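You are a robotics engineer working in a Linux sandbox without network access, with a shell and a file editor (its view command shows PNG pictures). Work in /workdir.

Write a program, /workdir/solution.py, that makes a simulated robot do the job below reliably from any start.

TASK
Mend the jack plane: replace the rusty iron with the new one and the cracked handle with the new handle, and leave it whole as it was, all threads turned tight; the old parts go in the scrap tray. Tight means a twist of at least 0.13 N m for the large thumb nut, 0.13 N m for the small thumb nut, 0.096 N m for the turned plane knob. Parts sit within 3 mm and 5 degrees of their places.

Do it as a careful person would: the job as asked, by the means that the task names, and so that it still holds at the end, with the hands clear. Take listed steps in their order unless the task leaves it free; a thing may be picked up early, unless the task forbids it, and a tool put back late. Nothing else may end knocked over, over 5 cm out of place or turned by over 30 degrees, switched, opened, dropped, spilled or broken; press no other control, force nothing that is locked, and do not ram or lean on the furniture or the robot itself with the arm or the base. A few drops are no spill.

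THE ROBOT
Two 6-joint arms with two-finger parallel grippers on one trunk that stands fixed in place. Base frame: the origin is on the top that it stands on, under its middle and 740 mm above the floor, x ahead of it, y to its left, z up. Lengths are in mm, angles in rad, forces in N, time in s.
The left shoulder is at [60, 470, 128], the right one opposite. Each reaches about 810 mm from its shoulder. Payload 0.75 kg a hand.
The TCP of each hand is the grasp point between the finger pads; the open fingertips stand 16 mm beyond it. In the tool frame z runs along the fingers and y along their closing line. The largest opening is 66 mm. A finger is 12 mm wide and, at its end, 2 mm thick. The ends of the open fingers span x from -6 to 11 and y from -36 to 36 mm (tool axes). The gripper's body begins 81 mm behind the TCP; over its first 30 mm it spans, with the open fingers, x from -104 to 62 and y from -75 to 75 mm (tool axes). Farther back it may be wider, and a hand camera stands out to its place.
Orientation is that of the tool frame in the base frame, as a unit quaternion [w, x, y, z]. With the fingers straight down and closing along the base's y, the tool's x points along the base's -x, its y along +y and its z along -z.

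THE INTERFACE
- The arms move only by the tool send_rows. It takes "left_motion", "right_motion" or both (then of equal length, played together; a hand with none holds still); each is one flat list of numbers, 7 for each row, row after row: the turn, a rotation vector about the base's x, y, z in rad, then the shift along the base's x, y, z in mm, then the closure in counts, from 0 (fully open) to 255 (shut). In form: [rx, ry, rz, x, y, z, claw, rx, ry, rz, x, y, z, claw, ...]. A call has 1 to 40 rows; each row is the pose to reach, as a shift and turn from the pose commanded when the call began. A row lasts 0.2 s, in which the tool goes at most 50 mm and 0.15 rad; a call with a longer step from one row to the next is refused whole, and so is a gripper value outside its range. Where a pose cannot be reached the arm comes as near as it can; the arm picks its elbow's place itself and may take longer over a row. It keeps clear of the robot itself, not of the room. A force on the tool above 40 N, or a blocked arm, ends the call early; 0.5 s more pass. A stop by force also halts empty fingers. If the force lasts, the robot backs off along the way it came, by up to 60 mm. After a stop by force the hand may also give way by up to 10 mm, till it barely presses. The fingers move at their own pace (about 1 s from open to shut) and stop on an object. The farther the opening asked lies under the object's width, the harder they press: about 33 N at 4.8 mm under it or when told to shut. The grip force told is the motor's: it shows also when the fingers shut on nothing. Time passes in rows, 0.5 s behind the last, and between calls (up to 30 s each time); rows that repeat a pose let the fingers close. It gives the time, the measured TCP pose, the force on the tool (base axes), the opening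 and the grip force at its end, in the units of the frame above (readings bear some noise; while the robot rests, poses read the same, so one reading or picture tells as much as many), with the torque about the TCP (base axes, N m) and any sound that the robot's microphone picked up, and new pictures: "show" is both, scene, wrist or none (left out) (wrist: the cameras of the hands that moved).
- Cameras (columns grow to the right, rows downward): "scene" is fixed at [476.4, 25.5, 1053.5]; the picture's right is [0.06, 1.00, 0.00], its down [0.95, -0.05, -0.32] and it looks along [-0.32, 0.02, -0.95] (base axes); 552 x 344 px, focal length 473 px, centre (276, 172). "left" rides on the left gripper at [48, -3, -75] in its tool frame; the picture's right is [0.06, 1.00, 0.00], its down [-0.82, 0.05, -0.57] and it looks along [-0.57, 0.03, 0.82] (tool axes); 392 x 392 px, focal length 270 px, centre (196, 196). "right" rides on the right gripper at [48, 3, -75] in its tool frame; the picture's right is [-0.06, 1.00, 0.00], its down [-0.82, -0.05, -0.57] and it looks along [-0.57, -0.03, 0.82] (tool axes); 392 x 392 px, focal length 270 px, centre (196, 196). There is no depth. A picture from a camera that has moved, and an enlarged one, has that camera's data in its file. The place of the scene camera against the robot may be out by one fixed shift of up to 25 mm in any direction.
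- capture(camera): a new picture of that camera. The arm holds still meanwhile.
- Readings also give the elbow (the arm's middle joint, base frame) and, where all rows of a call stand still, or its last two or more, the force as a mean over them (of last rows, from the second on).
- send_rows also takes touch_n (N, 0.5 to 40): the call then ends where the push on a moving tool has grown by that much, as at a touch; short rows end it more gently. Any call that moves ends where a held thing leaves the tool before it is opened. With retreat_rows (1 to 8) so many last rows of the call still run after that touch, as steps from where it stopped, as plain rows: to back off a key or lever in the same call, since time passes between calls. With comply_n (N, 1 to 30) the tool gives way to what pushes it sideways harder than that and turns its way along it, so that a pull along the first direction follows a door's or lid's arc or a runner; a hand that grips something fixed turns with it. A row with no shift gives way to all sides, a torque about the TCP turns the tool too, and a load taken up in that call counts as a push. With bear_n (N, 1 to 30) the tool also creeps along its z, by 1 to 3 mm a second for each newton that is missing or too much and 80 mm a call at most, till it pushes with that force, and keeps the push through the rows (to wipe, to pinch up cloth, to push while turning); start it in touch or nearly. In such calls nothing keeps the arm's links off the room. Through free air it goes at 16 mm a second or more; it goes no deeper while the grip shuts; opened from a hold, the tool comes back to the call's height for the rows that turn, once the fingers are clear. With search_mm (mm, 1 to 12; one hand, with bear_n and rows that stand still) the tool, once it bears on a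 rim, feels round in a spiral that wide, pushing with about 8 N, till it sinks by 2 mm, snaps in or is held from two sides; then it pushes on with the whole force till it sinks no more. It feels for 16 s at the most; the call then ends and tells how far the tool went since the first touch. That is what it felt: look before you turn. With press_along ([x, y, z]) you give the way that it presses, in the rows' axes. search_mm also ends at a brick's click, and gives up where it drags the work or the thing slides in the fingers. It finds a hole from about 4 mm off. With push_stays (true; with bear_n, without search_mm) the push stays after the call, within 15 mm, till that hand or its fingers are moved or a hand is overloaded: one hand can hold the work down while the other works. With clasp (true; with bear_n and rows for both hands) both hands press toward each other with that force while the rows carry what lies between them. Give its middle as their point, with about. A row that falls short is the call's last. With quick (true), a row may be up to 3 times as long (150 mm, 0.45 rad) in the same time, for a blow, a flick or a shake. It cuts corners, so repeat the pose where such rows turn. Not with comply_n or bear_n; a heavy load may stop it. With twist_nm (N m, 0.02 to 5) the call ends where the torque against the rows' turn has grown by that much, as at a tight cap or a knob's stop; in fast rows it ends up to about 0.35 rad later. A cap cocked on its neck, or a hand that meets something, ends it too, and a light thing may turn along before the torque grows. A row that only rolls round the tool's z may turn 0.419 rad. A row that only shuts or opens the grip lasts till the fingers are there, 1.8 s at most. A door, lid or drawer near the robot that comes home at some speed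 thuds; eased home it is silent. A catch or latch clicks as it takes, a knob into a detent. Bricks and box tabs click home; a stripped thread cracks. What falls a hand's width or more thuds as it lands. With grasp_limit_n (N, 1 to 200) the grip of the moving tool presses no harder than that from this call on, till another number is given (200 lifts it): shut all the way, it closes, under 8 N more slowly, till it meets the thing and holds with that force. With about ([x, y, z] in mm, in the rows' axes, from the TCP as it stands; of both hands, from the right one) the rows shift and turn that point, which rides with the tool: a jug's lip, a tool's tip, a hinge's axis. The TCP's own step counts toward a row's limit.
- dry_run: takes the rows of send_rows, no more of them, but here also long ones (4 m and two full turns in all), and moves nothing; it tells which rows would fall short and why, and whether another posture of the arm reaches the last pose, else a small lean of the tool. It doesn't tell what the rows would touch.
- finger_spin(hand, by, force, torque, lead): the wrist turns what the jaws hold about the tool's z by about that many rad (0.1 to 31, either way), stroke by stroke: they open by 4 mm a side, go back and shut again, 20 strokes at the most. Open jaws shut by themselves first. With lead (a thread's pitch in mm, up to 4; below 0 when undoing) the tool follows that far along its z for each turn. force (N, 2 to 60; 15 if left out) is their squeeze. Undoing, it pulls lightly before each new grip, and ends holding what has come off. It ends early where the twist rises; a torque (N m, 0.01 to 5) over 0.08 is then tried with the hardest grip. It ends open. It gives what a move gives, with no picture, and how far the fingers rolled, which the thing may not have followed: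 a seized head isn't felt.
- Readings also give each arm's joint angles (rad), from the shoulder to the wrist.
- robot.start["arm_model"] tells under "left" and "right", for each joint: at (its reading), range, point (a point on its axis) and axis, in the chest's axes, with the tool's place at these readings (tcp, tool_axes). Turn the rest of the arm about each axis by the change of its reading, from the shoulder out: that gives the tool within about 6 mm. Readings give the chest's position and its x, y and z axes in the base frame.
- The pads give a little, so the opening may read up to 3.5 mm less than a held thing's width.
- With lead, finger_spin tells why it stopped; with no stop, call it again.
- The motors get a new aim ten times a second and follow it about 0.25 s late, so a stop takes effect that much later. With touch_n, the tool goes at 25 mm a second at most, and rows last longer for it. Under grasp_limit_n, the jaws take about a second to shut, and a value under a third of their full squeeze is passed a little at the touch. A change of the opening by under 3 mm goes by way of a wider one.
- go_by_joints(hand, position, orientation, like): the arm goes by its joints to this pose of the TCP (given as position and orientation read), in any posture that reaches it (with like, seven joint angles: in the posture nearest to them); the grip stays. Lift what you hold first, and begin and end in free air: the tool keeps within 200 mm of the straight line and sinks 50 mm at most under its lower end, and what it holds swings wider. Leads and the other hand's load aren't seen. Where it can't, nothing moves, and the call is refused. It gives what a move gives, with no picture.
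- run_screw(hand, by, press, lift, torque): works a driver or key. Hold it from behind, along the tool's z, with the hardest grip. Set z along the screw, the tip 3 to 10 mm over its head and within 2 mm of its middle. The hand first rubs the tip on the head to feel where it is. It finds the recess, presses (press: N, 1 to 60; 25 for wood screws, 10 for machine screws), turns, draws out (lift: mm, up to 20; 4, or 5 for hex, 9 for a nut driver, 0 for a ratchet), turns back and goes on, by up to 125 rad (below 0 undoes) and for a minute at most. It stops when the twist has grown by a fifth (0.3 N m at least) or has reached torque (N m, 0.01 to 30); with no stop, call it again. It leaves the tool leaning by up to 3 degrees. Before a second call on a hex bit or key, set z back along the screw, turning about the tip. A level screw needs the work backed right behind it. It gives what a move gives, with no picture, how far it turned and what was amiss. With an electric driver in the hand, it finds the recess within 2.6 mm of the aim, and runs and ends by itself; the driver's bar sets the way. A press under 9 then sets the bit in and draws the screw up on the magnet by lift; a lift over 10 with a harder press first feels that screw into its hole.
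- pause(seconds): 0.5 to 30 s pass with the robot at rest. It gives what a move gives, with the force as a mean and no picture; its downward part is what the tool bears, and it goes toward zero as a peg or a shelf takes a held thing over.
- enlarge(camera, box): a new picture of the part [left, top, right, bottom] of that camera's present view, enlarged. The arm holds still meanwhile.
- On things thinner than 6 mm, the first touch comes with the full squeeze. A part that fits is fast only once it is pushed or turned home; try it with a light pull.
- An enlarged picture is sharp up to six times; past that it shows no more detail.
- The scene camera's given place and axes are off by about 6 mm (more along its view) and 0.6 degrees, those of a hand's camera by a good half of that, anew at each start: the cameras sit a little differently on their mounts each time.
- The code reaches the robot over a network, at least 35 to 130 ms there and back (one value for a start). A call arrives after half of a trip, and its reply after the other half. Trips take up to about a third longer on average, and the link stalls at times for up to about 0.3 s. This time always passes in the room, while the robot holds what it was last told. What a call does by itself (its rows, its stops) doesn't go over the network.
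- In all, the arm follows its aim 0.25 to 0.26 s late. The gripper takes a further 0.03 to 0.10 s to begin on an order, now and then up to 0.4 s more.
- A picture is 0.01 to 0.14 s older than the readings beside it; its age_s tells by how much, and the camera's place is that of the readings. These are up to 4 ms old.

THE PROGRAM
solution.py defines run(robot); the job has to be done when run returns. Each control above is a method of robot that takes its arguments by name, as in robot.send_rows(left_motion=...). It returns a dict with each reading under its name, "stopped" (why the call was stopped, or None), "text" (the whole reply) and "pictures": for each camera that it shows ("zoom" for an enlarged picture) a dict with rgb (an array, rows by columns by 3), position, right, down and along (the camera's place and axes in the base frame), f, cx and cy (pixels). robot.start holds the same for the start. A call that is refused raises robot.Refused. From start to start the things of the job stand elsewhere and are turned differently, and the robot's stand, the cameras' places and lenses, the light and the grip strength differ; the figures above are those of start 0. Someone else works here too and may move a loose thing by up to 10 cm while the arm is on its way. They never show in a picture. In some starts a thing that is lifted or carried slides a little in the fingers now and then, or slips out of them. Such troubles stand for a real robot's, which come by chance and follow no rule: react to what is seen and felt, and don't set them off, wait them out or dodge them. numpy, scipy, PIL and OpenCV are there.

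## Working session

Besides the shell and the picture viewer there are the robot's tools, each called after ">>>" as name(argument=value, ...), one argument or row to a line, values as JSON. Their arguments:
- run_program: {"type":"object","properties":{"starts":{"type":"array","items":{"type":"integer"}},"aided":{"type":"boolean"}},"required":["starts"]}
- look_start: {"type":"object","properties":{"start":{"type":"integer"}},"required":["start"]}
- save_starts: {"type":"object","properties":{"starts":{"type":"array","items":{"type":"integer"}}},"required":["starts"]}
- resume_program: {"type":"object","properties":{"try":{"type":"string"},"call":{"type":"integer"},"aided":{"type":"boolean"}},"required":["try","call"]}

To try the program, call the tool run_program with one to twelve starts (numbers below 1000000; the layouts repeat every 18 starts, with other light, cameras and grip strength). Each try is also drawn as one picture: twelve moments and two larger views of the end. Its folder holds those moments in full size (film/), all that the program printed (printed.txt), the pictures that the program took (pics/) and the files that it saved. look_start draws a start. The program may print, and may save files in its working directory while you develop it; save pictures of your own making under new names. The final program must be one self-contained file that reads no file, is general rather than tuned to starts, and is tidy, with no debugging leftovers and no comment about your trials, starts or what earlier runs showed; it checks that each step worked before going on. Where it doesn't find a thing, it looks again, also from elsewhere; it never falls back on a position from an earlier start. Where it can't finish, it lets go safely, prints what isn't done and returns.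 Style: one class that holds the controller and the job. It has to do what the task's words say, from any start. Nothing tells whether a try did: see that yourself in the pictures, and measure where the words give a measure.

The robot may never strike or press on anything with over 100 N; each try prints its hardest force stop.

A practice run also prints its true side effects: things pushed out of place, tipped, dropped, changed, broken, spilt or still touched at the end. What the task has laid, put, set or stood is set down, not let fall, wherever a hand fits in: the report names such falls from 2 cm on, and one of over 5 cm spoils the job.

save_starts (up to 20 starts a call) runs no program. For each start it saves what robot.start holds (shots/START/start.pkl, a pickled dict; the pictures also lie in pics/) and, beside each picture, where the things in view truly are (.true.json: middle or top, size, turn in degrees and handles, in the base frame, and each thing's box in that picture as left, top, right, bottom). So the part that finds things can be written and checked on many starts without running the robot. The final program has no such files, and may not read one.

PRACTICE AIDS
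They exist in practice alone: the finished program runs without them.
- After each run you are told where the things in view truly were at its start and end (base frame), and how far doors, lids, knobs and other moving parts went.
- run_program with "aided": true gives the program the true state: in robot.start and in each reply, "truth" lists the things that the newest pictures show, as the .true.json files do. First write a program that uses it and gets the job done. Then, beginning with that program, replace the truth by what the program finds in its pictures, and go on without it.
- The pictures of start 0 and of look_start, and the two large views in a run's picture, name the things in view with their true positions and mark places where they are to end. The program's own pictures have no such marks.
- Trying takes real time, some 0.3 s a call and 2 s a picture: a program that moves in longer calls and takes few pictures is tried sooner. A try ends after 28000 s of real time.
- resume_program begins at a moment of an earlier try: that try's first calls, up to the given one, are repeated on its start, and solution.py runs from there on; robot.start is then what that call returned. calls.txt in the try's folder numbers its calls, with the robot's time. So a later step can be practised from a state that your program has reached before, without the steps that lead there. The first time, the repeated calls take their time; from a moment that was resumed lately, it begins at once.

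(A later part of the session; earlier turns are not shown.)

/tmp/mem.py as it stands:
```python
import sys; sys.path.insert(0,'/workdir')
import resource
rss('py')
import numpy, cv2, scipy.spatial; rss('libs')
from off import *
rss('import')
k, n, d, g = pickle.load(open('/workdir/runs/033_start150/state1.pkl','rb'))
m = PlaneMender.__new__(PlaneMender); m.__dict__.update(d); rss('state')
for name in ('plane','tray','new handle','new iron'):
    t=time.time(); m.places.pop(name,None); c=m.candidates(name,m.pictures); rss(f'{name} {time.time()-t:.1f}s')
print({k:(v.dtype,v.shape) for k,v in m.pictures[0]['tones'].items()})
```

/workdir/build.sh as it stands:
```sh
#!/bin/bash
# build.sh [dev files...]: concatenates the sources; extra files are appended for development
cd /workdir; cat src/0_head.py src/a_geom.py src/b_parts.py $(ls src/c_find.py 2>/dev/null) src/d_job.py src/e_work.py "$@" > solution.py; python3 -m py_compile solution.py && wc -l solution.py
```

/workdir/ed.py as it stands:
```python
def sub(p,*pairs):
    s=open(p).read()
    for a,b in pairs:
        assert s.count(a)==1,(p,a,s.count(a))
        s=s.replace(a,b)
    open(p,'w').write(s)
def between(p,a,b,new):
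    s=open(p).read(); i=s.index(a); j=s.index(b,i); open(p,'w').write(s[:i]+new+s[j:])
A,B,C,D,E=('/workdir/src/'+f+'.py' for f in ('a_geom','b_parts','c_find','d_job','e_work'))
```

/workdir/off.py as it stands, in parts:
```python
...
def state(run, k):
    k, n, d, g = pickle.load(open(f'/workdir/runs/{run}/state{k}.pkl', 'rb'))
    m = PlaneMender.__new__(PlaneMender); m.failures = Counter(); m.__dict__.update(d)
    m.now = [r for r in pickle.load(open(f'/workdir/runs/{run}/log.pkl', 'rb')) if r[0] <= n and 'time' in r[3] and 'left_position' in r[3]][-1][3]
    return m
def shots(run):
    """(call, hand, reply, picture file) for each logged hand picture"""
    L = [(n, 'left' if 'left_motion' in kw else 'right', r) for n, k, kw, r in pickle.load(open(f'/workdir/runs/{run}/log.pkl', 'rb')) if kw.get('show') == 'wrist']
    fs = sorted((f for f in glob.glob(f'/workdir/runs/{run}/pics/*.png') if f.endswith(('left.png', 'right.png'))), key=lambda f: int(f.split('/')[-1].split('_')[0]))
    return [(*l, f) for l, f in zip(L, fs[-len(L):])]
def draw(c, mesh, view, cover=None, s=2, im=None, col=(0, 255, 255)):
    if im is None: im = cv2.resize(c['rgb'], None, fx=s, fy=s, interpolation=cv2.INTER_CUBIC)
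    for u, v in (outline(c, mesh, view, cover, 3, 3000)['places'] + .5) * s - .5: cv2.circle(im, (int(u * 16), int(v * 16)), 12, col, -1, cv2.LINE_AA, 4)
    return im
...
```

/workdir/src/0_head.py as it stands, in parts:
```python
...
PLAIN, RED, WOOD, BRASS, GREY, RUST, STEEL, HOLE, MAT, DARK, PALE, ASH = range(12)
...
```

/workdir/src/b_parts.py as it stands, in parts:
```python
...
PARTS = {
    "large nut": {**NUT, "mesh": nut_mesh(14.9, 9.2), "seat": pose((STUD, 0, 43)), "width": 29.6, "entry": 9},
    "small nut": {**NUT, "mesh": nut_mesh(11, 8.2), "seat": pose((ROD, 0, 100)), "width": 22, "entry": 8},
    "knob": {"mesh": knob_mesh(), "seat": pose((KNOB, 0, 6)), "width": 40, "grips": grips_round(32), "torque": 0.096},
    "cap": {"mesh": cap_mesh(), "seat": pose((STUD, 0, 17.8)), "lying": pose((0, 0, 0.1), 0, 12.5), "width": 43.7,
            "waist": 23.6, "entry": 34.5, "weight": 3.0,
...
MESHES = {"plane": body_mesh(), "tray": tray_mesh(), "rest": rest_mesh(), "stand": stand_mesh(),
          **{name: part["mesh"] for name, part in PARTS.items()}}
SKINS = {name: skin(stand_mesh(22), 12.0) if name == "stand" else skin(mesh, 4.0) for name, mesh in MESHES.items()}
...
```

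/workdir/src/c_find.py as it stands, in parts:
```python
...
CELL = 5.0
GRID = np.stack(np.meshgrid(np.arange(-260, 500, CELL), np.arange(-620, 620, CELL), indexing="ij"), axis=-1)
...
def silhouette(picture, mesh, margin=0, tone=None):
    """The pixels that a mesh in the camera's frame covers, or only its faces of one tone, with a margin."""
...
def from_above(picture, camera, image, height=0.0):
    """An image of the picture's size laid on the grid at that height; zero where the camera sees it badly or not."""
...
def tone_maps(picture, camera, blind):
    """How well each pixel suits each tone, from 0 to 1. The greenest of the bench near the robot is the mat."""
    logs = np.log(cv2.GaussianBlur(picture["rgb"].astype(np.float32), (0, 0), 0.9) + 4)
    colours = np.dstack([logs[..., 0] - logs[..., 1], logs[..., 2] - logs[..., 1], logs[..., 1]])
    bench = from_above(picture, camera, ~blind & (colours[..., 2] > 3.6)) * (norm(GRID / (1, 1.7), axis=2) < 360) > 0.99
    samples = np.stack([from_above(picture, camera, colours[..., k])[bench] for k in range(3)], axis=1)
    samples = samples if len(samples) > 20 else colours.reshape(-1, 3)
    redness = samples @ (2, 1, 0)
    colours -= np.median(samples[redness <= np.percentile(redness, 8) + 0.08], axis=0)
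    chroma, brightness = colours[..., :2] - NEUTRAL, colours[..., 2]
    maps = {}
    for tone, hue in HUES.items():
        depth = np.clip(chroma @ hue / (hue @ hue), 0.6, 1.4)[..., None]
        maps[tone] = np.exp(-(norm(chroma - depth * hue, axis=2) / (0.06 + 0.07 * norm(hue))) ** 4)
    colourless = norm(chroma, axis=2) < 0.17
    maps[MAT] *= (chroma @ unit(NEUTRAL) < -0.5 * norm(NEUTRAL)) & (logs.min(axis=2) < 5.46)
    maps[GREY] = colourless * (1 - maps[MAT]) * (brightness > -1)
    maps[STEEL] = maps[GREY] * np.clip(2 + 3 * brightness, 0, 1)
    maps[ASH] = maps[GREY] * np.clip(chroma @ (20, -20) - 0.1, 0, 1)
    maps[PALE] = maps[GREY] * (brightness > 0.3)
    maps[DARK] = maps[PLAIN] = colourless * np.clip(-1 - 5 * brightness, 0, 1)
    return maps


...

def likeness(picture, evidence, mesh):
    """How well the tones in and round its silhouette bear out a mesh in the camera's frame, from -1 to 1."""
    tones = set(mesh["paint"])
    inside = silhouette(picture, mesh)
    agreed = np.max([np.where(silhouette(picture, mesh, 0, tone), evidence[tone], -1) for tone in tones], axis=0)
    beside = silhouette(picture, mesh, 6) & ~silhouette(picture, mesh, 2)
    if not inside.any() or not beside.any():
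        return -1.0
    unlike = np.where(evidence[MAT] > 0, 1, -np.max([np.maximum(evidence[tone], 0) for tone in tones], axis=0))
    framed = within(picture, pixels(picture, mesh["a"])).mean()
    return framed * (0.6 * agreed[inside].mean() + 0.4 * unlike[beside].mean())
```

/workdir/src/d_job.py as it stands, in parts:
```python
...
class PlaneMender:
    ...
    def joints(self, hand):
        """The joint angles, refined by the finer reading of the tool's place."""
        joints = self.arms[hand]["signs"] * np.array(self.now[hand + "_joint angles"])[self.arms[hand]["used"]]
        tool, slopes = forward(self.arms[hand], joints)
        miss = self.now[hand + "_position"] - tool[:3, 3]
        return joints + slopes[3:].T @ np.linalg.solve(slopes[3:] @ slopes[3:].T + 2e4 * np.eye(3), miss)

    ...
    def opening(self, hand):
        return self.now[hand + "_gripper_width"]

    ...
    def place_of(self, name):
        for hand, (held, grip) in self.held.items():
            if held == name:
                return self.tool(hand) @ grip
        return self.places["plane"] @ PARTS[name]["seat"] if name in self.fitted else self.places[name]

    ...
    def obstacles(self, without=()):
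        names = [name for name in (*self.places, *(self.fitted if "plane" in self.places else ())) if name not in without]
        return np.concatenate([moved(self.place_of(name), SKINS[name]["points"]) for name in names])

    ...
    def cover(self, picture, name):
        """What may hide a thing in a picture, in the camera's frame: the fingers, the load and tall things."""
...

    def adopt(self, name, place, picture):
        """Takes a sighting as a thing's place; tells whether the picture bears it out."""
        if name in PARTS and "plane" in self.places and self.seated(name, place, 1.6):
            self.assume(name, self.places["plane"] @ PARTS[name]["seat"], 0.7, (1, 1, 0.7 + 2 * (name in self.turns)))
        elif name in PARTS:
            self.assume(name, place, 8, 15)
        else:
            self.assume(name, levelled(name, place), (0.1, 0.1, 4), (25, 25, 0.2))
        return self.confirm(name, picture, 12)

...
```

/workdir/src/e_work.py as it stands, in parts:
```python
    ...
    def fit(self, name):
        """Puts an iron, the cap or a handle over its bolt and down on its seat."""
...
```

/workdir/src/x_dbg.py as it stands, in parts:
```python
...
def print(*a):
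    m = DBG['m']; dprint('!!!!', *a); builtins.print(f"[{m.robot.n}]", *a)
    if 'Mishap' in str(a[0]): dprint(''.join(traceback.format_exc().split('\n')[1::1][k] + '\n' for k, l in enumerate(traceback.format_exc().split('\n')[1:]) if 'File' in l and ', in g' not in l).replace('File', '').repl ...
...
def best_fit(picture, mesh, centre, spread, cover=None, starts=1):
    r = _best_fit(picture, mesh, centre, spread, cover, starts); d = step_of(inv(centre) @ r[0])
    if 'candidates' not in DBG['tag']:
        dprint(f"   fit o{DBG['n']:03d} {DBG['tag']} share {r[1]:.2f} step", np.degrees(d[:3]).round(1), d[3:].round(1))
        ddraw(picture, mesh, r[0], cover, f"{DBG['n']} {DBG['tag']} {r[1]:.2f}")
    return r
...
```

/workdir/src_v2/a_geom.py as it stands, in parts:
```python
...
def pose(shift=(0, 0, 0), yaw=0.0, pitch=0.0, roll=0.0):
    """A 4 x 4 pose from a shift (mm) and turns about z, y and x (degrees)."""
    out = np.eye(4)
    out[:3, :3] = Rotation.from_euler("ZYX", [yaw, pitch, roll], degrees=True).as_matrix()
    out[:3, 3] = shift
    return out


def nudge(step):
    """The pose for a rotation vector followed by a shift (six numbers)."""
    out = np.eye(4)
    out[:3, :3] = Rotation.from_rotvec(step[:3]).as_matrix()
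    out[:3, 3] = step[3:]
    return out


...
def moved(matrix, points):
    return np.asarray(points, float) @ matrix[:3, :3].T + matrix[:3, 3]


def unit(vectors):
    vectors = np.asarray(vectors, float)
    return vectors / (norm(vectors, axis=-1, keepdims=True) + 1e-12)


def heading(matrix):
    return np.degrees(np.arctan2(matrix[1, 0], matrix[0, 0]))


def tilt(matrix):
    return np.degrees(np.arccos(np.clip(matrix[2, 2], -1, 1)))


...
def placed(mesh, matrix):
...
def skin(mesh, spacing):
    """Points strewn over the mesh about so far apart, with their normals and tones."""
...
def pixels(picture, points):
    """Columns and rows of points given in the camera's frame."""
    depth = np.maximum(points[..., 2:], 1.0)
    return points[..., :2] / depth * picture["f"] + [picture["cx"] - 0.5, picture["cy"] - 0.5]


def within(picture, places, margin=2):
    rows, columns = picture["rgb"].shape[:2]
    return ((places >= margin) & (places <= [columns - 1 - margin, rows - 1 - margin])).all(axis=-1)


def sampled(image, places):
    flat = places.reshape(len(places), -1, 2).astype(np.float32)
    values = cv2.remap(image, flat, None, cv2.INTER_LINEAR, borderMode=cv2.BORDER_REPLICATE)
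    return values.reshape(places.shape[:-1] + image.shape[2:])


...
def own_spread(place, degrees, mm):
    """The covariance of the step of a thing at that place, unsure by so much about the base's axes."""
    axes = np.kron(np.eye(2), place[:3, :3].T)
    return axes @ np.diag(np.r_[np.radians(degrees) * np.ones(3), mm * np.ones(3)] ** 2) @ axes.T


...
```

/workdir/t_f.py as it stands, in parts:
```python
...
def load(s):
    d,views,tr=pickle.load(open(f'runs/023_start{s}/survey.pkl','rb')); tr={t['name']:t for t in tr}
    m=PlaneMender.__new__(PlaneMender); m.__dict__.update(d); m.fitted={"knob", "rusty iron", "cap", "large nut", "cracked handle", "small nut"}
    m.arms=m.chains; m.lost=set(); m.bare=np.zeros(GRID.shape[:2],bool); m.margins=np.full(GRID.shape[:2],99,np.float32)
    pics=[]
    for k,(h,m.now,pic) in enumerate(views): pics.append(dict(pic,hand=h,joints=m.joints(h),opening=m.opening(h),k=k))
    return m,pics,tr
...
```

View /tmp/m.png

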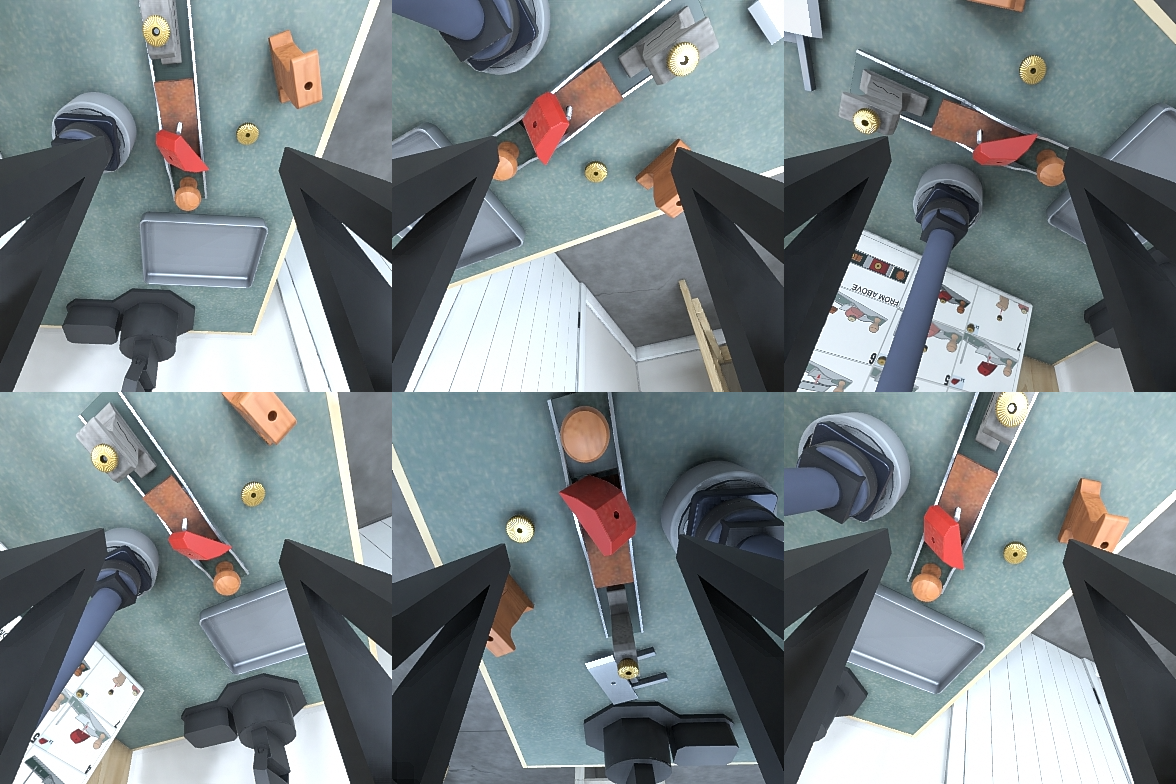

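```bash
cd /workdir && cat >> off.py <<'EOF'
import json
from PIL import Image
def pics(run, m, lo, hi):
    out = []; now = m.now
    for n, hand, r, f in shots(run):
        if lo <= n <= hi:
            m.now = r; j = json.load(open(f[:-4] + '.json')); j = j.get('camera', j)
            out.append(dict(rgb=np.array(Image.open(f).convert('RGB')), f=j['f'], cx=j['cx'], cy=j['cy'], hand=hand, joints=m.joints(hand), opening=m.opening(hand), truth=r.get('truth'), n=n))
    m.now = now
    return out
EOF
cat runs/033_start158/pics/230_left.json; python3 - <<'EOF'
import sys; sys.path.insert(0,'/workdir')
from ed import *
sub(C,
("""    maps[DARK] = maps[PLAIN] = colourless * np.clip(-1 - 5 * brightness, 0, 1)
    return maps
""","""    maps[DARK] = maps[PLAIN] = colourless * np.clip(-1 - 5 * brightness, 0, 1)
    return {tone: suits.astype(np.float16) for tone, suits in maps.items()}
"""),
("""def likeness(picture, evidence, mesh):""",
'''def coverage(views, surface, places):
    """How much a surface at each of many places covers of what speaks for it in the views, less what speaks against."""
    total = 0
    for picture, camera, evidence in views:
        seen = (inv(camera) @ places)[:, :3].transpose(0, 2, 1)
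        points = surface["points"] @ seen[:, :3] + seen[:, 3:]
        areas = np.maximum(-(surface["facing"] @ seen[:, :3] * unit(points)).sum(axis=2), 0)
        places_seen = pixels(picture, points)
        total += (areas * sampled(evidence, places_seen) * within(picture, places_seen)).mean(axis=1)
    return total - 0.02 * np.maximum(-(places[:, 2, :3] @ surface["points"].T).min(axis=1) - places[:, 2, 3] - 3, 0)


def tumbles(views, surface, allowed):
    """Places, in any posture, at which a surface best covers its tone in views from several sides; the best first."""
    middle, heights = surface["points"].mean(axis=0), np.arange(5, 110, 10)
    radius = norm(surface["points"] - middle, axis=1).mean()
    votes = np.array([sum(cv2.GaussianBlur(from_above(picture, camera, np.maximum(evidence, -0.1), height), (0, 0),
                                           0.5 * radius / CELL) for picture, camera, evidence in views) * allowed
                      for height in heights])
    level, row, column = np.unravel_index(votes.argmax(), votes.shape)
    dice, surface = np.random.default_rng(0), dict(surface, points=surface["points"] - middle)
    places = np.tile(pose((*GRID[row, column], heights[level])), (150, 1, 1))
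    places[:, :3, :3] = Rotation.from_quat(dice.normal(size=(150, 4))).as_matrix()
    for width in np.geomspace(0.5, 0.02, 22):
        steps = np.tile(np.eye(4), (12, 1, 1))
        steps[1:, :3, :3] = Rotation.from_rotvec(dice.normal(0, width, (11, 3))).as_matrix()
        steps[1:, :3, 3] = dice.normal(0, 0.6 * width * radius, (11, 3))
        scores = np.array([coverage(views, surface, places @ step) for step in steps])
        places = (places @ steps[scores.argmax(axis=0)])[np.argsort(-scores.max(axis=0))[:len(places) * 9 // 10 + 2]]
    return places @ pose(-middle)


def likeness(picture, evidence, mesh):'''))
sub(D,
("""    def adopt(self, name, place, picture):""",
'''    def tumbled(self, name, pictures):
        """Where a part that rests in no usual way is likeliest to be, going by pictures from several sides."""
        mesh, tone = MESHES[name], SKINS[name]["paint"][0]
        views = [(picture, self.camera(picture), self.evidence(picture, name)[tone].astype(np.float32))
                 for picture in pictures]
        surface = {key: values[::1 + len(values) // 250] for key, values in SKINS[name].items()}
        found = []
        for place in tumbles(views, surface, self.margins > -30):
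            fits = [best_fit(picture, mesh, inv(camera) @ place, own_spread(place, 4, 2), self.cover(picture, name))
                    for picture, camera, _ in views]
            best = np.argmax([fit[1] for fit in fits])
            found.append((sum(fit[1] for fit in fits), place, pictures[best]))
        return [find for find in sorted(found, key=lambda find: -find[0])]

    def adopt(self, name, place, picture):'''))
EOF
./build.sh; cat > t_t.py <<'EOF'
"""t_t.py RUN STATE name lo hi : tumbled finder on logged pictures"""
from off import *
import sys
run,st,name,lo,hi=sys.argv[1:6]
m=state(run,st); m.held={}; m.places.pop(name,None); m.fitted.discard(name)
P=pics(run,m,int(lo),int(hi)); t=time.time(); F=m.tumbled(name,P); print(len(P),'pics',f'{time.time()-t:.1f}s')
for f in F[:12]: print(f"{f[0]/len(P):.2f}", moved(f[1],(MESHES[name]['a'].min(0)+MESHES[name]['a'].max(0))/2).round(), f"y{heading(f[1]):.0f} t{tilt(f[1]):.0f}")
print([(t['centre'],t['yaw'],t['tilt']) for p in P for t in p['truth'] if name.split()[-1] in t['name'] and name.split()[0] in t['name'] and 'centre' in t][:1])
ims=[]
for p in P[:6]:
    v=inv(m.camera(p))@F[0][1]; im=draw(p,MESHES[name],v,None,3); c=np.clip((pixels(p,v[:3,3])*3).astype(int),150,392*3-150); ims.append(im[c[1]-150:c[1]+150,c[0]-150:c[0]+150])
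cv2.imwrite(sys.argv[6] if len(sys.argv)>6 else '/tmp/m.png',np.hstack(ims)[...,::-1])
EOF
python3 t_t.py 033_start158 4r190 cap 195 201; python3 /tmp/mem.py
```

```text
{"position": [118.9, 140.1, 367.2], "right": [0.9898, 0.1191, 0.0776], "down": [0.0497, -0.8021, 0.5952], "along": [0.1331, -0.5853, -0.7998], "f": 270.1, "cx": 196.0, "cy": 196.0, "age_s": 0.022}1884 solution.py
4 pics 3.0s
0.52 [108. -21.  23.] y-45 t143
0.51 [106. -16.  25.] y126 t171
0.51 [105. -15.  25.] y124 t168
0.50 [105. -15.  27.] y125 t166
0.50 [104. -15.  25.] y123 t167
0.50 [104. -16.  27.] y123 t160
0.49 [108. -21.  23.] y-46 t145
0.49 [105. -16.  24.] y124 t167
0.49 [105. -15.  31.] y122 t157
0.49 [105. -15.  24.] y124 t169
0.49 [105. -15.  28.] y124 t166
0.48 [108. -19.  27.] y-47 t149
[([117.0, -15.0, 37.0], 116.0, 52)]
py 10 peak 10
libs 77 peak 77
import 93 peak 93
state 96 peak 96
plane 12.1s 198 peak 198
tray 4.8s 198 peak 198
new handle 9.7s 198 peak 198
new iron 4.5s 198 peak 198
{8: (dtype('float16'), (392, 392)), 1: (dtype('float16'), (392, 392)), 2: (dtype('float16'), (392, 392)), 5: (dtype('float16'), (392, 392)), 3: (dtype('float16'), (392, 392)), 4: (dtype('float16'), (392, 392)), 6: (dtype('float16'), (392, 392)), 11: (dtype('float16'), (392, 392)), 10: (dtype('float16'), (392, 392)), 9: (dtype('float16'), (392, 392)), 0: (dtype('float16'), (392, 392))}
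```

View /tmp/m.png

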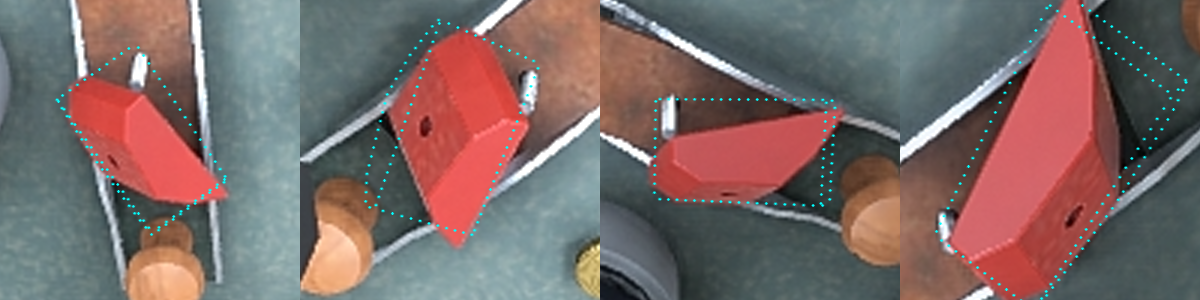

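```bash
cd /workdir && grep -n "study plane\|look plane" runs/033_start158/log.txt | head -12 | cut -c1-150; grep "fit o.*confirm plane" runs/033_start158/log.txt | head -24 | cut -c1-100 | tail -14
```

```text
   fit o036 confirm plane share 0.85 step [ 0.4  0.2 -0.1] [-1.9  1.2  0.3]
   fit o037 confirm plane share 0.85 step [-0.  -0.  -0.1] [0.1 0.4 0.2]
   fit o038 confirm plane share 0.80 step [-0.  -0.1 -0.1] [0.2 0.2 0.3]
   fit o039 confirm plane share 0.83 step [ 0. -0.  0.] [-0.4  0.2 -0. ]
   fit o040 confirm plane share 0.82 step [-0.  -0.   0.1] [-0.3 -0.2  0.1]
   fit o041 confirm plane share 0.82 step [-0. -0.  0.] [0.4 0.1 0.1]
   fit o042 confirm plane share 0.83 step [-0.  -0.  -0.1] [-0.  0.  0.]
   fit o043 confirm plane share 0.80 step [-0. -0.  0.] [-0.1  0.1  0. ]
   fit o044 confirm plane share 0.80 step [-0. -0. -0.] [-0.1 -0.4 -0.1]
   fit o045 confirm plane share 0.81 step [-0.  -0.   0.1] [-0.   0.1 -0.2]
   fit o046 confirm plane share 0.82 step [-0. -0. -0.] [-0.2  0.   0.1]
   fit o047 confirm plane share 0.80 step [-0.   0.   0.1] [-0.1 -0.1  0.2]
   fit o049 confirm plane share 0.95 step [-0.1  0.2  0.2] [-0.8 -1.  -0.1]
   fit o053 confirm plane share 0.95 step [-0.1 -0.2  0. ] [-0.3  0.6 -1.7]
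```

```bash
cd /workdir && python3 - <<'EOF'
from ed import *
sub(D,
("""        views = [(picture, self.camera(picture), self.evidence(picture, name)[tone].astype(np.float32))
                 for picture in pictures]
""","""        layers = [self.evidence(picture, name)[tone].astype(np.float32) for picture in pictures]
        views = [(picture, self.camera(picture), layer - 0.5 * (layer == 0)) for picture, layer in zip(pictures, layers)]
"""))
EOF
./build.sh; python3 t_t.py 033_start158 4r190 cap 195 201; grep -h "Mishap" runs/028*/printed.txt | cut -c1-100 | grep -c INJ;  for s in 111 116 113 119; do echo $s; ls runs/028_start$s | grep 'state.*r' | tr '\n' ' '; grep -h Mishap runs/028_start$s/printed.txt | cut -c1-90| head -7; done
```

```text
1884 solution.py
4 pics 3.1s
0.88 [108. -20.  32.] y112 t39
0.86 [108. -22.  30.] y113 t36
0.51 [104. -16.  24.] y122 t162
0.50 [107. -21.  27.] y-46 t143
0.50 [107. -20.  30.] y-45 t140
0.50 [105. -16.  24.] y124 t167
0.50 [108. -20.  27.] y-45 t143
0.50 [106. -15.  27.] y124 t165
0.49 [104. -21.  20.] y-51 t152
0.49 [105. -16.  28.] y124 t161
0.49 [105. -17.  23.] y125 t167
0.49 [107. -21.  25.] y-44 t144
[([117.0, -15.0, 37.0], 116.0, 52)]
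14
111
state7r270.pkl state7r281.pkl state7r301.pkl state7r335.pkl state7r355.pkl state7r375.pkl [270] Mishap: INJECTED drop of cap from [147.  51. 126.].
[281] Mishap: there is no way to set the cap down.
[301] Mishap: there is no way to set the cap down.
[335] Mishap: there is no way to set the cap down.
[355] Mishap: there is no way to set the cap down.
[375] Mishap: there is no way to set the cap down.
[395] Mishap: there is no way to set the cap down.
116
state7r238.pkl state7r250.pkl state7r270.pkl state7r297.pkl state7r317.pkl state7r337.pkl [238] Mishap: INJECTED drop of cap from [142.   2.  75.].
[250] Mishap: there is no way to set the cap down.
[270] Mishap: there is no way to set the cap down.
[297] Mishap: there is no way to set the cap down.
[317] Mishap: there is no way to set the cap down.
[337] Mishap: there is no way to set the cap down.
[357] Mishap: there is no way to set the cap down.
113
state10r1067.pkl state10r1114.pkl state10r1170.pkl state10r1223.pkl state10r1276.pkl state10r1332.pkl state4r151.pkl state6r235.pkl state6r400.pkl state6r535.pkl state6r691.pkl [151] Mishap: the left arm stopped in row 14 (left hand): the held thing left the tool; th
[235] Mishap: INJECTED drop of new iron from [140.  19.  75.].
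[400] Mishap: the new iron does not go over its bolt.
[535] Mishap: the new iron sticks on its bolt.
[691] Mishap: the new iron sticks on its bolt.
[1067] Mishap: INJECTED drop of cracked handle from [ 229. -246.   50.].
[1114] Mishap: the cracked handle is not to be found.
119
state10r536.pkl state10r585.pkl state10r636.pkl state10r687.pkl state10r752.pkl state10r810.pkl state5r178.pkl [178] Mishap: the right arm stopped in row 8 (right hand): the held thing left the tool; t
[536] Mishap: INJECTED drop of cracked handle from [ 174. -206.   68.].
[585] Mishap: the cracked handle is not to be found.
[636] Mishap: the cracked handle is not to be found.
[687] Mishap: the cracked handle is not to be found.
[752] Mishap: the cracked handle is not to be found.
[810] Mishap: the cracked handle is not to be found.
```

View /tmp/m.png

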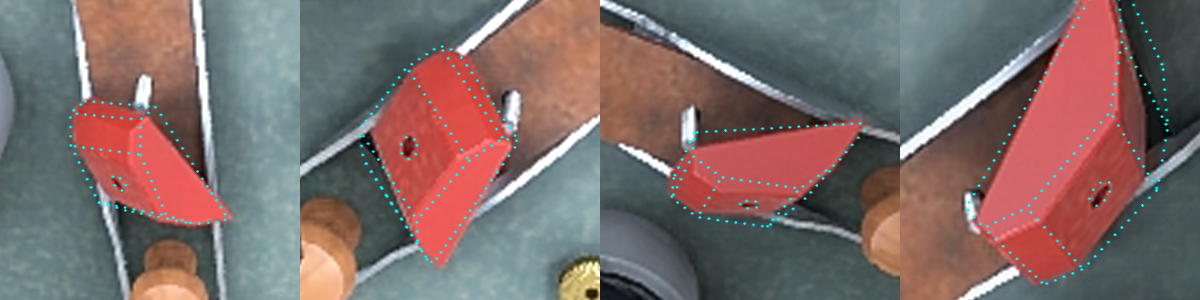

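```bash
cd /workdir && python3 - <<'EOF'
from ed import *
between(C,"def coverage(","def likeness(",'''def coverage(views, surface, places):
    """How much a surface covers, at each of many places, of what speaks for it in the views, less what is against."""
    total = 0
    for picture, camera, evidence in views:
        seen = (inv(camera) @ places)[:, :3].transpose(0, 2, 1)
        points = surface["points"] @ seen[:, :3] + seen[:, 3:]
        areas = np.maximum(-(surface["facing"] @ seen[:, :3] * unit(points)).sum(axis=2), 0)
        spots = pixels(picture, points)
        total += (areas * sampled(evidence, spots) * within(picture, spots)).mean(axis=1)
    lowest = (places[:, 2, :3] @ surface["points"].T).min(axis=1) + places[:, 2, 3]
    return total + 0.02 * np.minimum(lowest + 3, 0)


def tumbles(views, surface, allowed):
    """Distinct places, in any posture, at which a surface best covers its tone in views from several sides."""
    middle, heights = surface["points"].mean(axis=0), np.arange(5, 110, 10)
    radius = norm(surface["points"] - middle, axis=1).mean()
    votes = np.array([sum(cv2.GaussianBlur(from_above(picture, camera, np.maximum(evidence, -0.1), height), (0, 0),
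                                           0.5 * radius / CELL) for picture, camera, evidence in views) * allowed
                      for height in heights])
    level, row, column = np.unravel_index(votes.argmax(), votes.shape)
    dice, surface = np.random.default_rng(0), dict(surface, points=surface["points"] - middle)
    places = np.tile(pose((*GRID[row, column], heights[level])), (400, 1, 1))
    places[:, :3, :3] = Rotation.from_quat(dice.normal(size=(400, 4))).as_matrix()
    for width in np.geomspace(0.3, 0.02, 30):
        steps = np.array([nudge(step) for step in dice.normal(0, width, (10, 6)) * np.repeat((1, 0.7 * radius), 3)])
        steps[0] = np.eye(4)
        scores = np.array([coverage(views, surface, places @ step) for step in steps])
        places = (places @ steps[scores.argmax(axis=0)])[np.argsort(-scores.max(axis=0))]
        alike = np.einsum("aij,bij->ab", places[:, :3, :3], places[:, :3, :3]) > 2.93
        places = places[~np.tril(alike, -1).any(axis=1)][:len(places) * 7 // 8 + 3]
    return places @ pose(-middle)


''')
between(D,"    def tumbled(","    def adopt(",'''    def tumbled(self, name, pictures):
        """Where a part that rests in no usual way may be, going by pictures from several sides, as candidates does."""
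        mesh, tone, views, found = MESHES[name], SKINS[name]["paint"][0], [], []
        for picture in pictures:
            layer = np.minimum(self.evidence(picture, name)[tone], 2 * picture["tones"][tone] - 1).astype(np.float32)
            views.append((picture, self.camera(picture), layer * ~silhouette(picture, self.cover(picture, None), 2)))
        surface = {key: values[::1 + len(values) // 250] for key, values in SKINS[name].items()}
        for place in tumbles(views, surface, self.margins > -30):
            fits = [best_fit(picture, mesh, inv(camera) @ place, own_spread(place, 4, 2), self.cover(picture, name))
                    for picture, camera, _ in views]
            shares = np.array([fit[1] for fit in fits])
            picture, camera, _ = views[shares.argmax()]
            found.append((shares.sum() + 6 * coverage(views, surface, place[None])[0],
                          camera @ fits[shares.argmax()][0], picture))
        return [find for find in sorted(found, key=lambda find: -find[0])]

''')
EOF
./build.sh; python3 t_t.py 033_start158 4r190 cap 195 201 | head -6
cat > t_syn.py <<'EOF'
"""t_syn.py N [names]: tumbled finder on parts painted into real pictures"""
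from off import *
import sys
from multiprocessing import Pool
COL={'cap':(205,65,65),'large nut':(200,185,95),'small nut':(200,185,95),'new handle':(205,140,95),'rusty iron':(150,100,75),'new iron':(185,195,215),'cracked handle':(150,150,150)}
m=state('033_start158','4r190'); m.held={}; P0=pics('033_start158',m,195,201); m.places['cap']=m.tumbled('cap',P0)[0][1]
def paint(p,mesh,col,cov):
    s=3; im=cv2.resize(p['rgb'],None,fx=s,fy=s); base=im.copy(); T=mesh['triangles']; N=mesh['facing']; f=(N*T[:,0]).sum(1)<0; T,N=T[f],N[f]
    for k in np.argsort(-norm(T.mean(1),axis=1)):
        cv2.fillConvexPoly(im,((pixels(p,T[k])+.5)*s-.5).round().astype(np.int32),tuple(np.array(col)*(.82+.2*(N[k]@unit([.5,-.4,-.7])))))
    im=cv2.resize(im,None,fx=1/s,fy=1/s,interpolation=cv2.INTER_AREA); b=silhouette(p,cov); im[b]=p['rgb'][b]; return im
names=sys.argv[2:] or list(COL)
def one(k):
    rng=np.random.default_rng(k); name=names[k%len(names)]
    MESHES['x'],SKINS['x'],PARTS['x']=MESHES[name],SKINS[name],PARTS[name]
    T=np.eye(4); T[:3,:3]=Rotation.random(random_state=k).as_matrix()
    if 'iron' in name: T=pose(yaw=rng.uniform(0,360),pitch=rng.normal(0,20),roll=rng.normal(0,20))
    pts=moved(T,SKINS[name]['points']); T[:3,3]=np.r_[(rng.uniform(150,200),rng.uniform(-90,-40))-pts.mean(0)[:2],rng.uniform(0,15)-pts[:,2].min()]
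    P=[{a:b for a,b in p.items() if a not in('soft','tones')} for p in P0]
    for p in P: p['rgb']=paint(p,placed(MESHES[name],inv(m.camera(p))@pose(rng.normal(0,.8,3))@T),COL[name],m.cover(p,None))
    t=time.time(); F=m.tumbled('x',P); t=time.time()-t
    e=[np.percentile(cKDTree(moved(T,skin(MESHES[name],1.5)['points'])).query(moved(f[1],SKINS[name]['points']))[0],95) for f in F]
    r=[i for i,x in enumerate(e) if x<3][:1]
    return f"{k} {name} {t:.0f}s err {e[0]:.1f} first good {r} scores {F[0][0]/4:.2f} {F[r[0]][0]/4 if r else 0:.2f} n {len(F)}"
for o in Pool(2).imap(one,range(int(sys.argv[1]))): print(o,flush=True)
EOF
python3 t_syn.py 42
```

```text
1888 solution.py
4 pics 4.3s
1.96 [108. -21.  31.] y115 t48
1.64 [106. -19.  30.] y-37 t56
1.57 [107. -19.  32.] y-48 t61
1.53 [108. -18.  30.] y119 t113
1.53 [104. -15.  27.] y123 t165
0 cap 4s err 1.9 first good [0] scores 0.81 0.81 n 24
1 large nut 3s err 493.4 first good [] scores 0.51 0.00 n 24
2 small nut 3s err 499.9 first good [] scores 0.49 0.00 n 24
3 new handle 5s err 15.1 first good [] scores 1.73 0.00 n 24
4 rusty iron 4s err 10.5 first good [] scores 1.05 0.00 n 24
5 new iron 2s err 239.7 first good [] scores 1.59 0.00 n 4
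6 cracked handle 4s err 30.0 first good [] scores 1.36 0.00 n 20
7 cap 4s err 14.3 first good [] scores 0.76 0.00 n 24
8 large nut 3s err 484.8 first good [] scores 0.51 0.00 n 24
9 small nut 2s err 525.1 first good [] scores 0.49 0.00 n 24
10 new handle 4s err 29.5 first good [] scores 1.62 0.00 n 24
11 rusty iron 4s err 8.7 first good [] scores 0.98 0.00 n 22
12 new iron 2s err 257.1 first good [] scores 1.59 0.00 n 4
13 cracked handle 4s err 8.2 first good [] scores 1.36 0.00 n 19
14 cap 4s err 1.7 first good [0] scores 0.88 0.88 n 24
15 large nut 3s err 504.8 first good [] scores 0.51 0.00 n 24
16 small nut 3s err 509.1 first good [] scores 0.49 0.00 n 24
17 new handle 4s err 9.9 first good [] scores 1.49 0.00 n 21
18 rusty iron 4s err 4.5 first good [] scores 1.37 0.00 n 24
19 new iron 4s err 25.2 first good [] scores 1.38 0.00 n 24
20 cracked handle 4s err 4.6 first good [] scores 1.13 0.00 n 24
21 cap 4s err 9.1 first good [] scores 0.79 0.00 n 24
22 large nut 3s err 509.7 first good [] scores 0.51 0.00 n 24
23 small nut 3s err 509.7 first good [] scores 0.49 0.00 n 24
24 new handle 4s err 3.5 first good [] scores 1.61 0.00 n 23
25 rusty iron 4s err 4.6 first good [1] scores 1.32 1.31 n 23
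26 new iron 2s err 289.6 first good [] scores 1.59 0.00 n 4
27 cracked handle 4s err 9.1 first good [] scores 1.15 0.00 n 23
28 cap 3s err 10.1 first good [] scores 0.49 0.00 n 24
29 large nut 3s err 485.2 first good [] scores 0.51 0.00 n 24
30 small nut 2s err 498.2 first good [] scores 0.49 0.00 n 24
31 new handle 4s err 3.5 first good [] scores 1.91 0.00 n 22
32 rusty iron 3s err 5.8 first good [] scores 1.12 0.00 n 23
33 new iron 4s err 10.0 first good [] scores 1.95 0.00 n 21
34 cracked handle 3s err 346.3 first good [] scores 1.00 0.00 n 23
35 cap 4s err 2.0 first good [0] scores 0.95 0.95 n 24
36 large nut 3s err 498.1 first good [] scores 0.51 0.00 n 24
37 small nut 2s err 510.3 first good [] scores 0.49 0.00 n 24
38 new handle 3s err 12.6 first good [] scores 1.26 0.00 n 24
39 rusty iron 3s err 16.0 first good [] scores 1.39 0.00 n 24
40 new iron 2s err 271.8 first good [] scores 1.59 0.00 n 4
41 cracked handle 3s err 4.0 first good [] scores 1.83 0.00 n 24
```

```bash
cd /workdir && python3 - <<'EOF'
s=open('t_syn.py').read()
s=s.replace("""    return f"{k} {name}""","""    if os.environ.get('V'):
        ims=[]
        for p in P:
            v=inv(m.camera(p))@F[0][1]; im=draw(p,MESHES[name],v,None,2); c=np.clip((pixels(p,moved(inv(m.camera(p))@T,SKINS[name]['points']).mean(0))*2).astype(int),90,392*2-90); ims.append(im[c[1]-90:c[1]+90,c[0]-90:c[0]+90])
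            ev=cv2.resize(np.uint8(127+127*np.float32(m.evidence(p,'x')[SKINS[name]['paint'][0]])),None,fx=2,fy=2); ims.append(np.dstack([ev[c[1]-90:c[1]+90,c[0]-90:c[0]+90]]*3))
        cv2.imwrite(f'/tmp/s{k}.png',np.hstack(ims)[...,::-1])
    return f"{k} {name}""").replace("import sys","import sys, os")
open('t_syn.py','w').write(s)
EOF
V=1 python3 t_syn.py 8 >/dev/null; python3 -c "
import cv2,numpy as np
cv2.imwrite('/tmp/m.png',cv2.resize(np.vstack([cv2.imread(f'/tmp/s{k}.png') for k in (1,3,4,5,6,7)]),None,fx=.8,fy=.8))"
```

```text
(no output)
```

View /tmp/m.png

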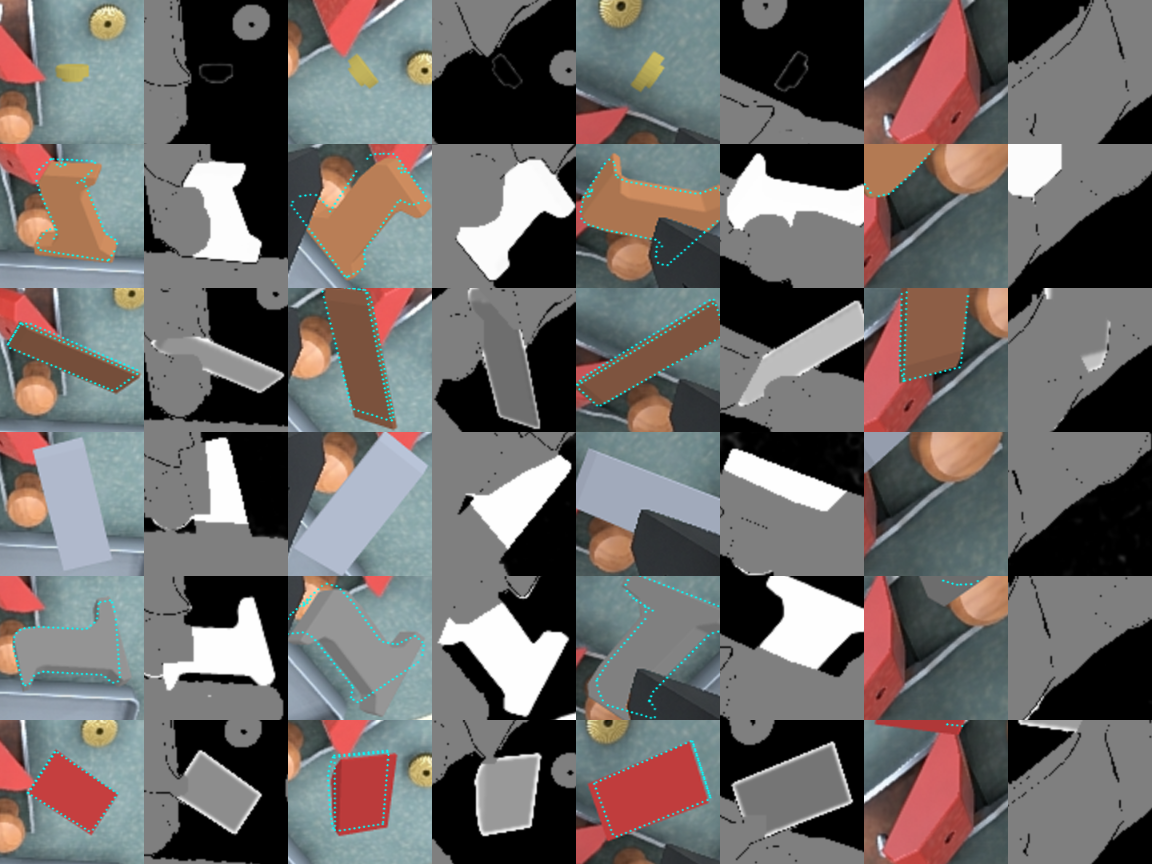

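```bash
cd /workdir && cat t_dr.py | head -30; python3 t_dr.py 025 027 031 033 2>&1 | cut -c1-220
```

```text
import glob,re,sys
for f in sorted(sum((glob.glob(f'runs/{r}_*/log.txt') for r in sys.argv[1:]),[])):
    L=open(f).read().split('\n'); step=''
    for i,l in enumerate(L):
        if l.startswith('===='): step=' '.join(l.split()[1:5])
        if l.startswith('!!!!') and ('INJECTED' in l or 'left the tool' in l or 'left the fingers' in l):
            c=[x for x in L[i:i+400] if ' candidates ' in x and 'candidates plane' not in x and not x.rstrip().endswith('TRUE')][:1]
            print(f[5:17],step[:24],'|',l.split('from')[-1][:24] if 'INJ' in l else 'natural','|',c[0].split('TRUE')[1] if c else None)
025_start75/ 4 set_aside cap call | natural |  lever cap [148, 39, 26] 100 0
027_start107 8 screw_on large nut | natural |  large thu [267, -43, 7] -114 0
031_start137 12 screw_on small nut | natural |  small thu [88, 206, 7] -15 0
031_start139 7 fit cap call | natural |  lever cap [243, 179, 9] 164 12
031_start144 5 scrap rusty iron | natural |  rusty iro [171, -37, 16] 112 12
031_start145 1 stand_up new handle | natural |  new handl [153, 171, 17] 179 92
033_start158 4 set_aside cap call | natural |  lever cap [117, -15, 37] 116 52
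033_start161 7 fit cap call | natural |  lever cap [105, 119, 9] 88 12
033_start161 8 screw_on large nut | natural |  large thu [254, 5, 7] -71 0
```

```bash
cd /workdir && python3 - <<'EOF'
s=open('t_syn.py').read()
s=s.replace("def paint(","""for n in COL:
    px=[]
    for p in P0[:3]:
        if n in m.places or n in m.fitted:
            mesh=placed(MESHES[n],inv(m.camera(p))@m.place_of(n)); k=silhouette(p,mesh)&(p['tones'][SKINS[n]['paint'][0]]>.5); px+=list(p['rgb'][k])
    if len(px)>20: COL[n]=np.median(px,axis=0)*1.05
print({n:np.round(c) for n,c in COL.items()}); OB=cKDTree(m.obstacles())
def paint(""")
a=s.index("    pts=moved(T,SKINS"); b=s.index("    P=[{a:b")
s=s[:a]+"""    pts=moved(T,SKINS[name]['points']); R=T.copy()
    while True:
        T[:3,3]=np.r_[(rng.uniform(60,210),rng.uniform(-30,130))-pts.mean(0)[:2],-pts[:,2].min()]
        while OB.query(moved(T,SKINS[name]['points']))[0].min()<3: T[2,3]+=3
        if T[2,3]+pts[:,2].min()<32 and norm(T[:2,3])>110: break
"""+s[b:]
s=s.replace("(.82+.2*","(.85+.2*").replace("P0=pics('033_start158',m,195,201)","P0=pics('033_start158',m,195,199)+pics('033_start158',m,248,248)").replace("x<3]","x<4]")
open('t_syn.py','w').write(s)
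EOF
V=1 python3 t_syn.py 42
```

```text
{'cap': array([207.,  87.,  87.]), 'large nut': array([196., 177., 116.]), 'small nut': array([235., 223., 155.]), 'new handle': array([187., 136., 100.]), 'rusty iron': array([168., 120., 101.]), 'new iron': array([252., 258., 264.]), 'cracked handle': array([138., 142., 145.])}
0 cap 5s err 2.1 first good [0] scores 1.61 1.61 n 24
1 large nut 4s err 2.1 first good [0] scores 2.28 2.28 n 24
2 small nut 3s err 4.7 first good [2] scores 2.24 2.22 n 20
3 new handle 4s err 2.3 first good [0] scores 2.54 2.54 n 23
4 rusty iron 4s err 22.9 first good [] scores 1.65 0.00 n 17
5 new iron 3s err 373.2 first good [] scores 2.32 0.00 n 4
6 cracked handle 4s err 399.6 first good [] scores 1.49 0.00 n 24
7 cap 3s err 2.1 first good [0] scores 2.50 2.50 n 16
8 large nut 3s err 1.5 first good [0] scores 2.44 2.44 n 23
9 small nut 3s err 399.7 first good [] scores -0.02 0.00 n 24
10 new handle 4s err 3.7 first good [0] scores 2.53 2.53 n 21
11 rusty iron 3s err 4.1 first good [2] scores 2.51 2.27 n 13
12 new iron 2s err 7.1 first good [] scores 3.42 0.00 n 7
13 cracked handle 3s err 371.2 first good [] scores 1.49 0.00 n 24
14 cap 3s err 8.6 first good [] scores 2.48 0.00 n 14
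15 large nut 4s err 1.7 first good [0] scores 1.79 1.79 n 24
16 small nut 2s err 4.1 first good [8] scores 2.42 2.38 n 23
17 new handle 3s err 11.2 first good [] scores 1.86 0.00 n 24
18 rusty iron 3s err 3.9 first good [0] scores 2.92 2.92 n 9
19 new iron 2s err 368.4 first good [] scores 2.32 0.00 n 4
20 cracked handle 4s err 14.0 first good [] scores 1.71 0.00 n 24
21 cap 3s err 3.2 first good [0] scores 2.40 2.40 n 17
22 large nut 4s err 5.2 first good [7] scores 1.83 1.60 n 24
23 small nut 2s err 4.1 first good [1] scores 2.33 2.32 n 24
24 new handle 3s err 2.9 first good [0] scores 2.30 2.30 n 23
25 rusty iron 2s err 3.9 first good [0] scores 3.12 3.12 n 4
26 new iron 2s err 444.9 first good [] scores 2.32 0.00 n 4
27 cracked handle 3s err 373.2 first good [] scores 1.49 0.00 n 24
28 cap 3s err 10.8 first good [] scores 1.48 0.00 n 23
29 large nut 3s err 4.2 first good [1] scores 2.66 2.66 n 22
30 small nut 3s err 4.1 first good [1] scores 2.40 2.39 n 24
31 new handle 3s err 29.2 first good [] scores 2.19 0.00 n 20
32 rusty iron 3s err 2.4 first good [0] scores 2.16 2.16 n 21
33 new iron 2s err 413.9 first good [] scores 2.32 0.00 n 4
34 cracked handle 4s err 469.1 first good [] scores 1.51 0.00 n 24
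35 cap 3s err 8.6 first good [] scores 2.14 0.00 n 18
36 large nut 3s err 2.0 first good [0] scores 2.06 2.06 n 21
37 small nut 3s err 4.3 first good [1] scores 2.35 2.34 n 22
38 new handle 4s err 2.0 first good [0] scores 2.12 2.12 n 24
39 rusty iron 4s err 3.5 first good [0] scores 2.44 2.44 n 21
40 new iron 3s err 16.4 first good [] scores 3.11 0.00 n 9
41 cracked handle 4s err 4.7 first good [] scores 2.26 0.00 n 24
```

```bash
cd /workdir && python3 -c "
import cv2,numpy as np
cv2.imwrite('/tmp/m.png',cv2.resize(np.vstack([cv2.imread(f'/tmp/s{k}.png') for k in (14,28,35,17,31,4)]),None,fx=.8,fy=.8))"
```

```text
(no output)
```

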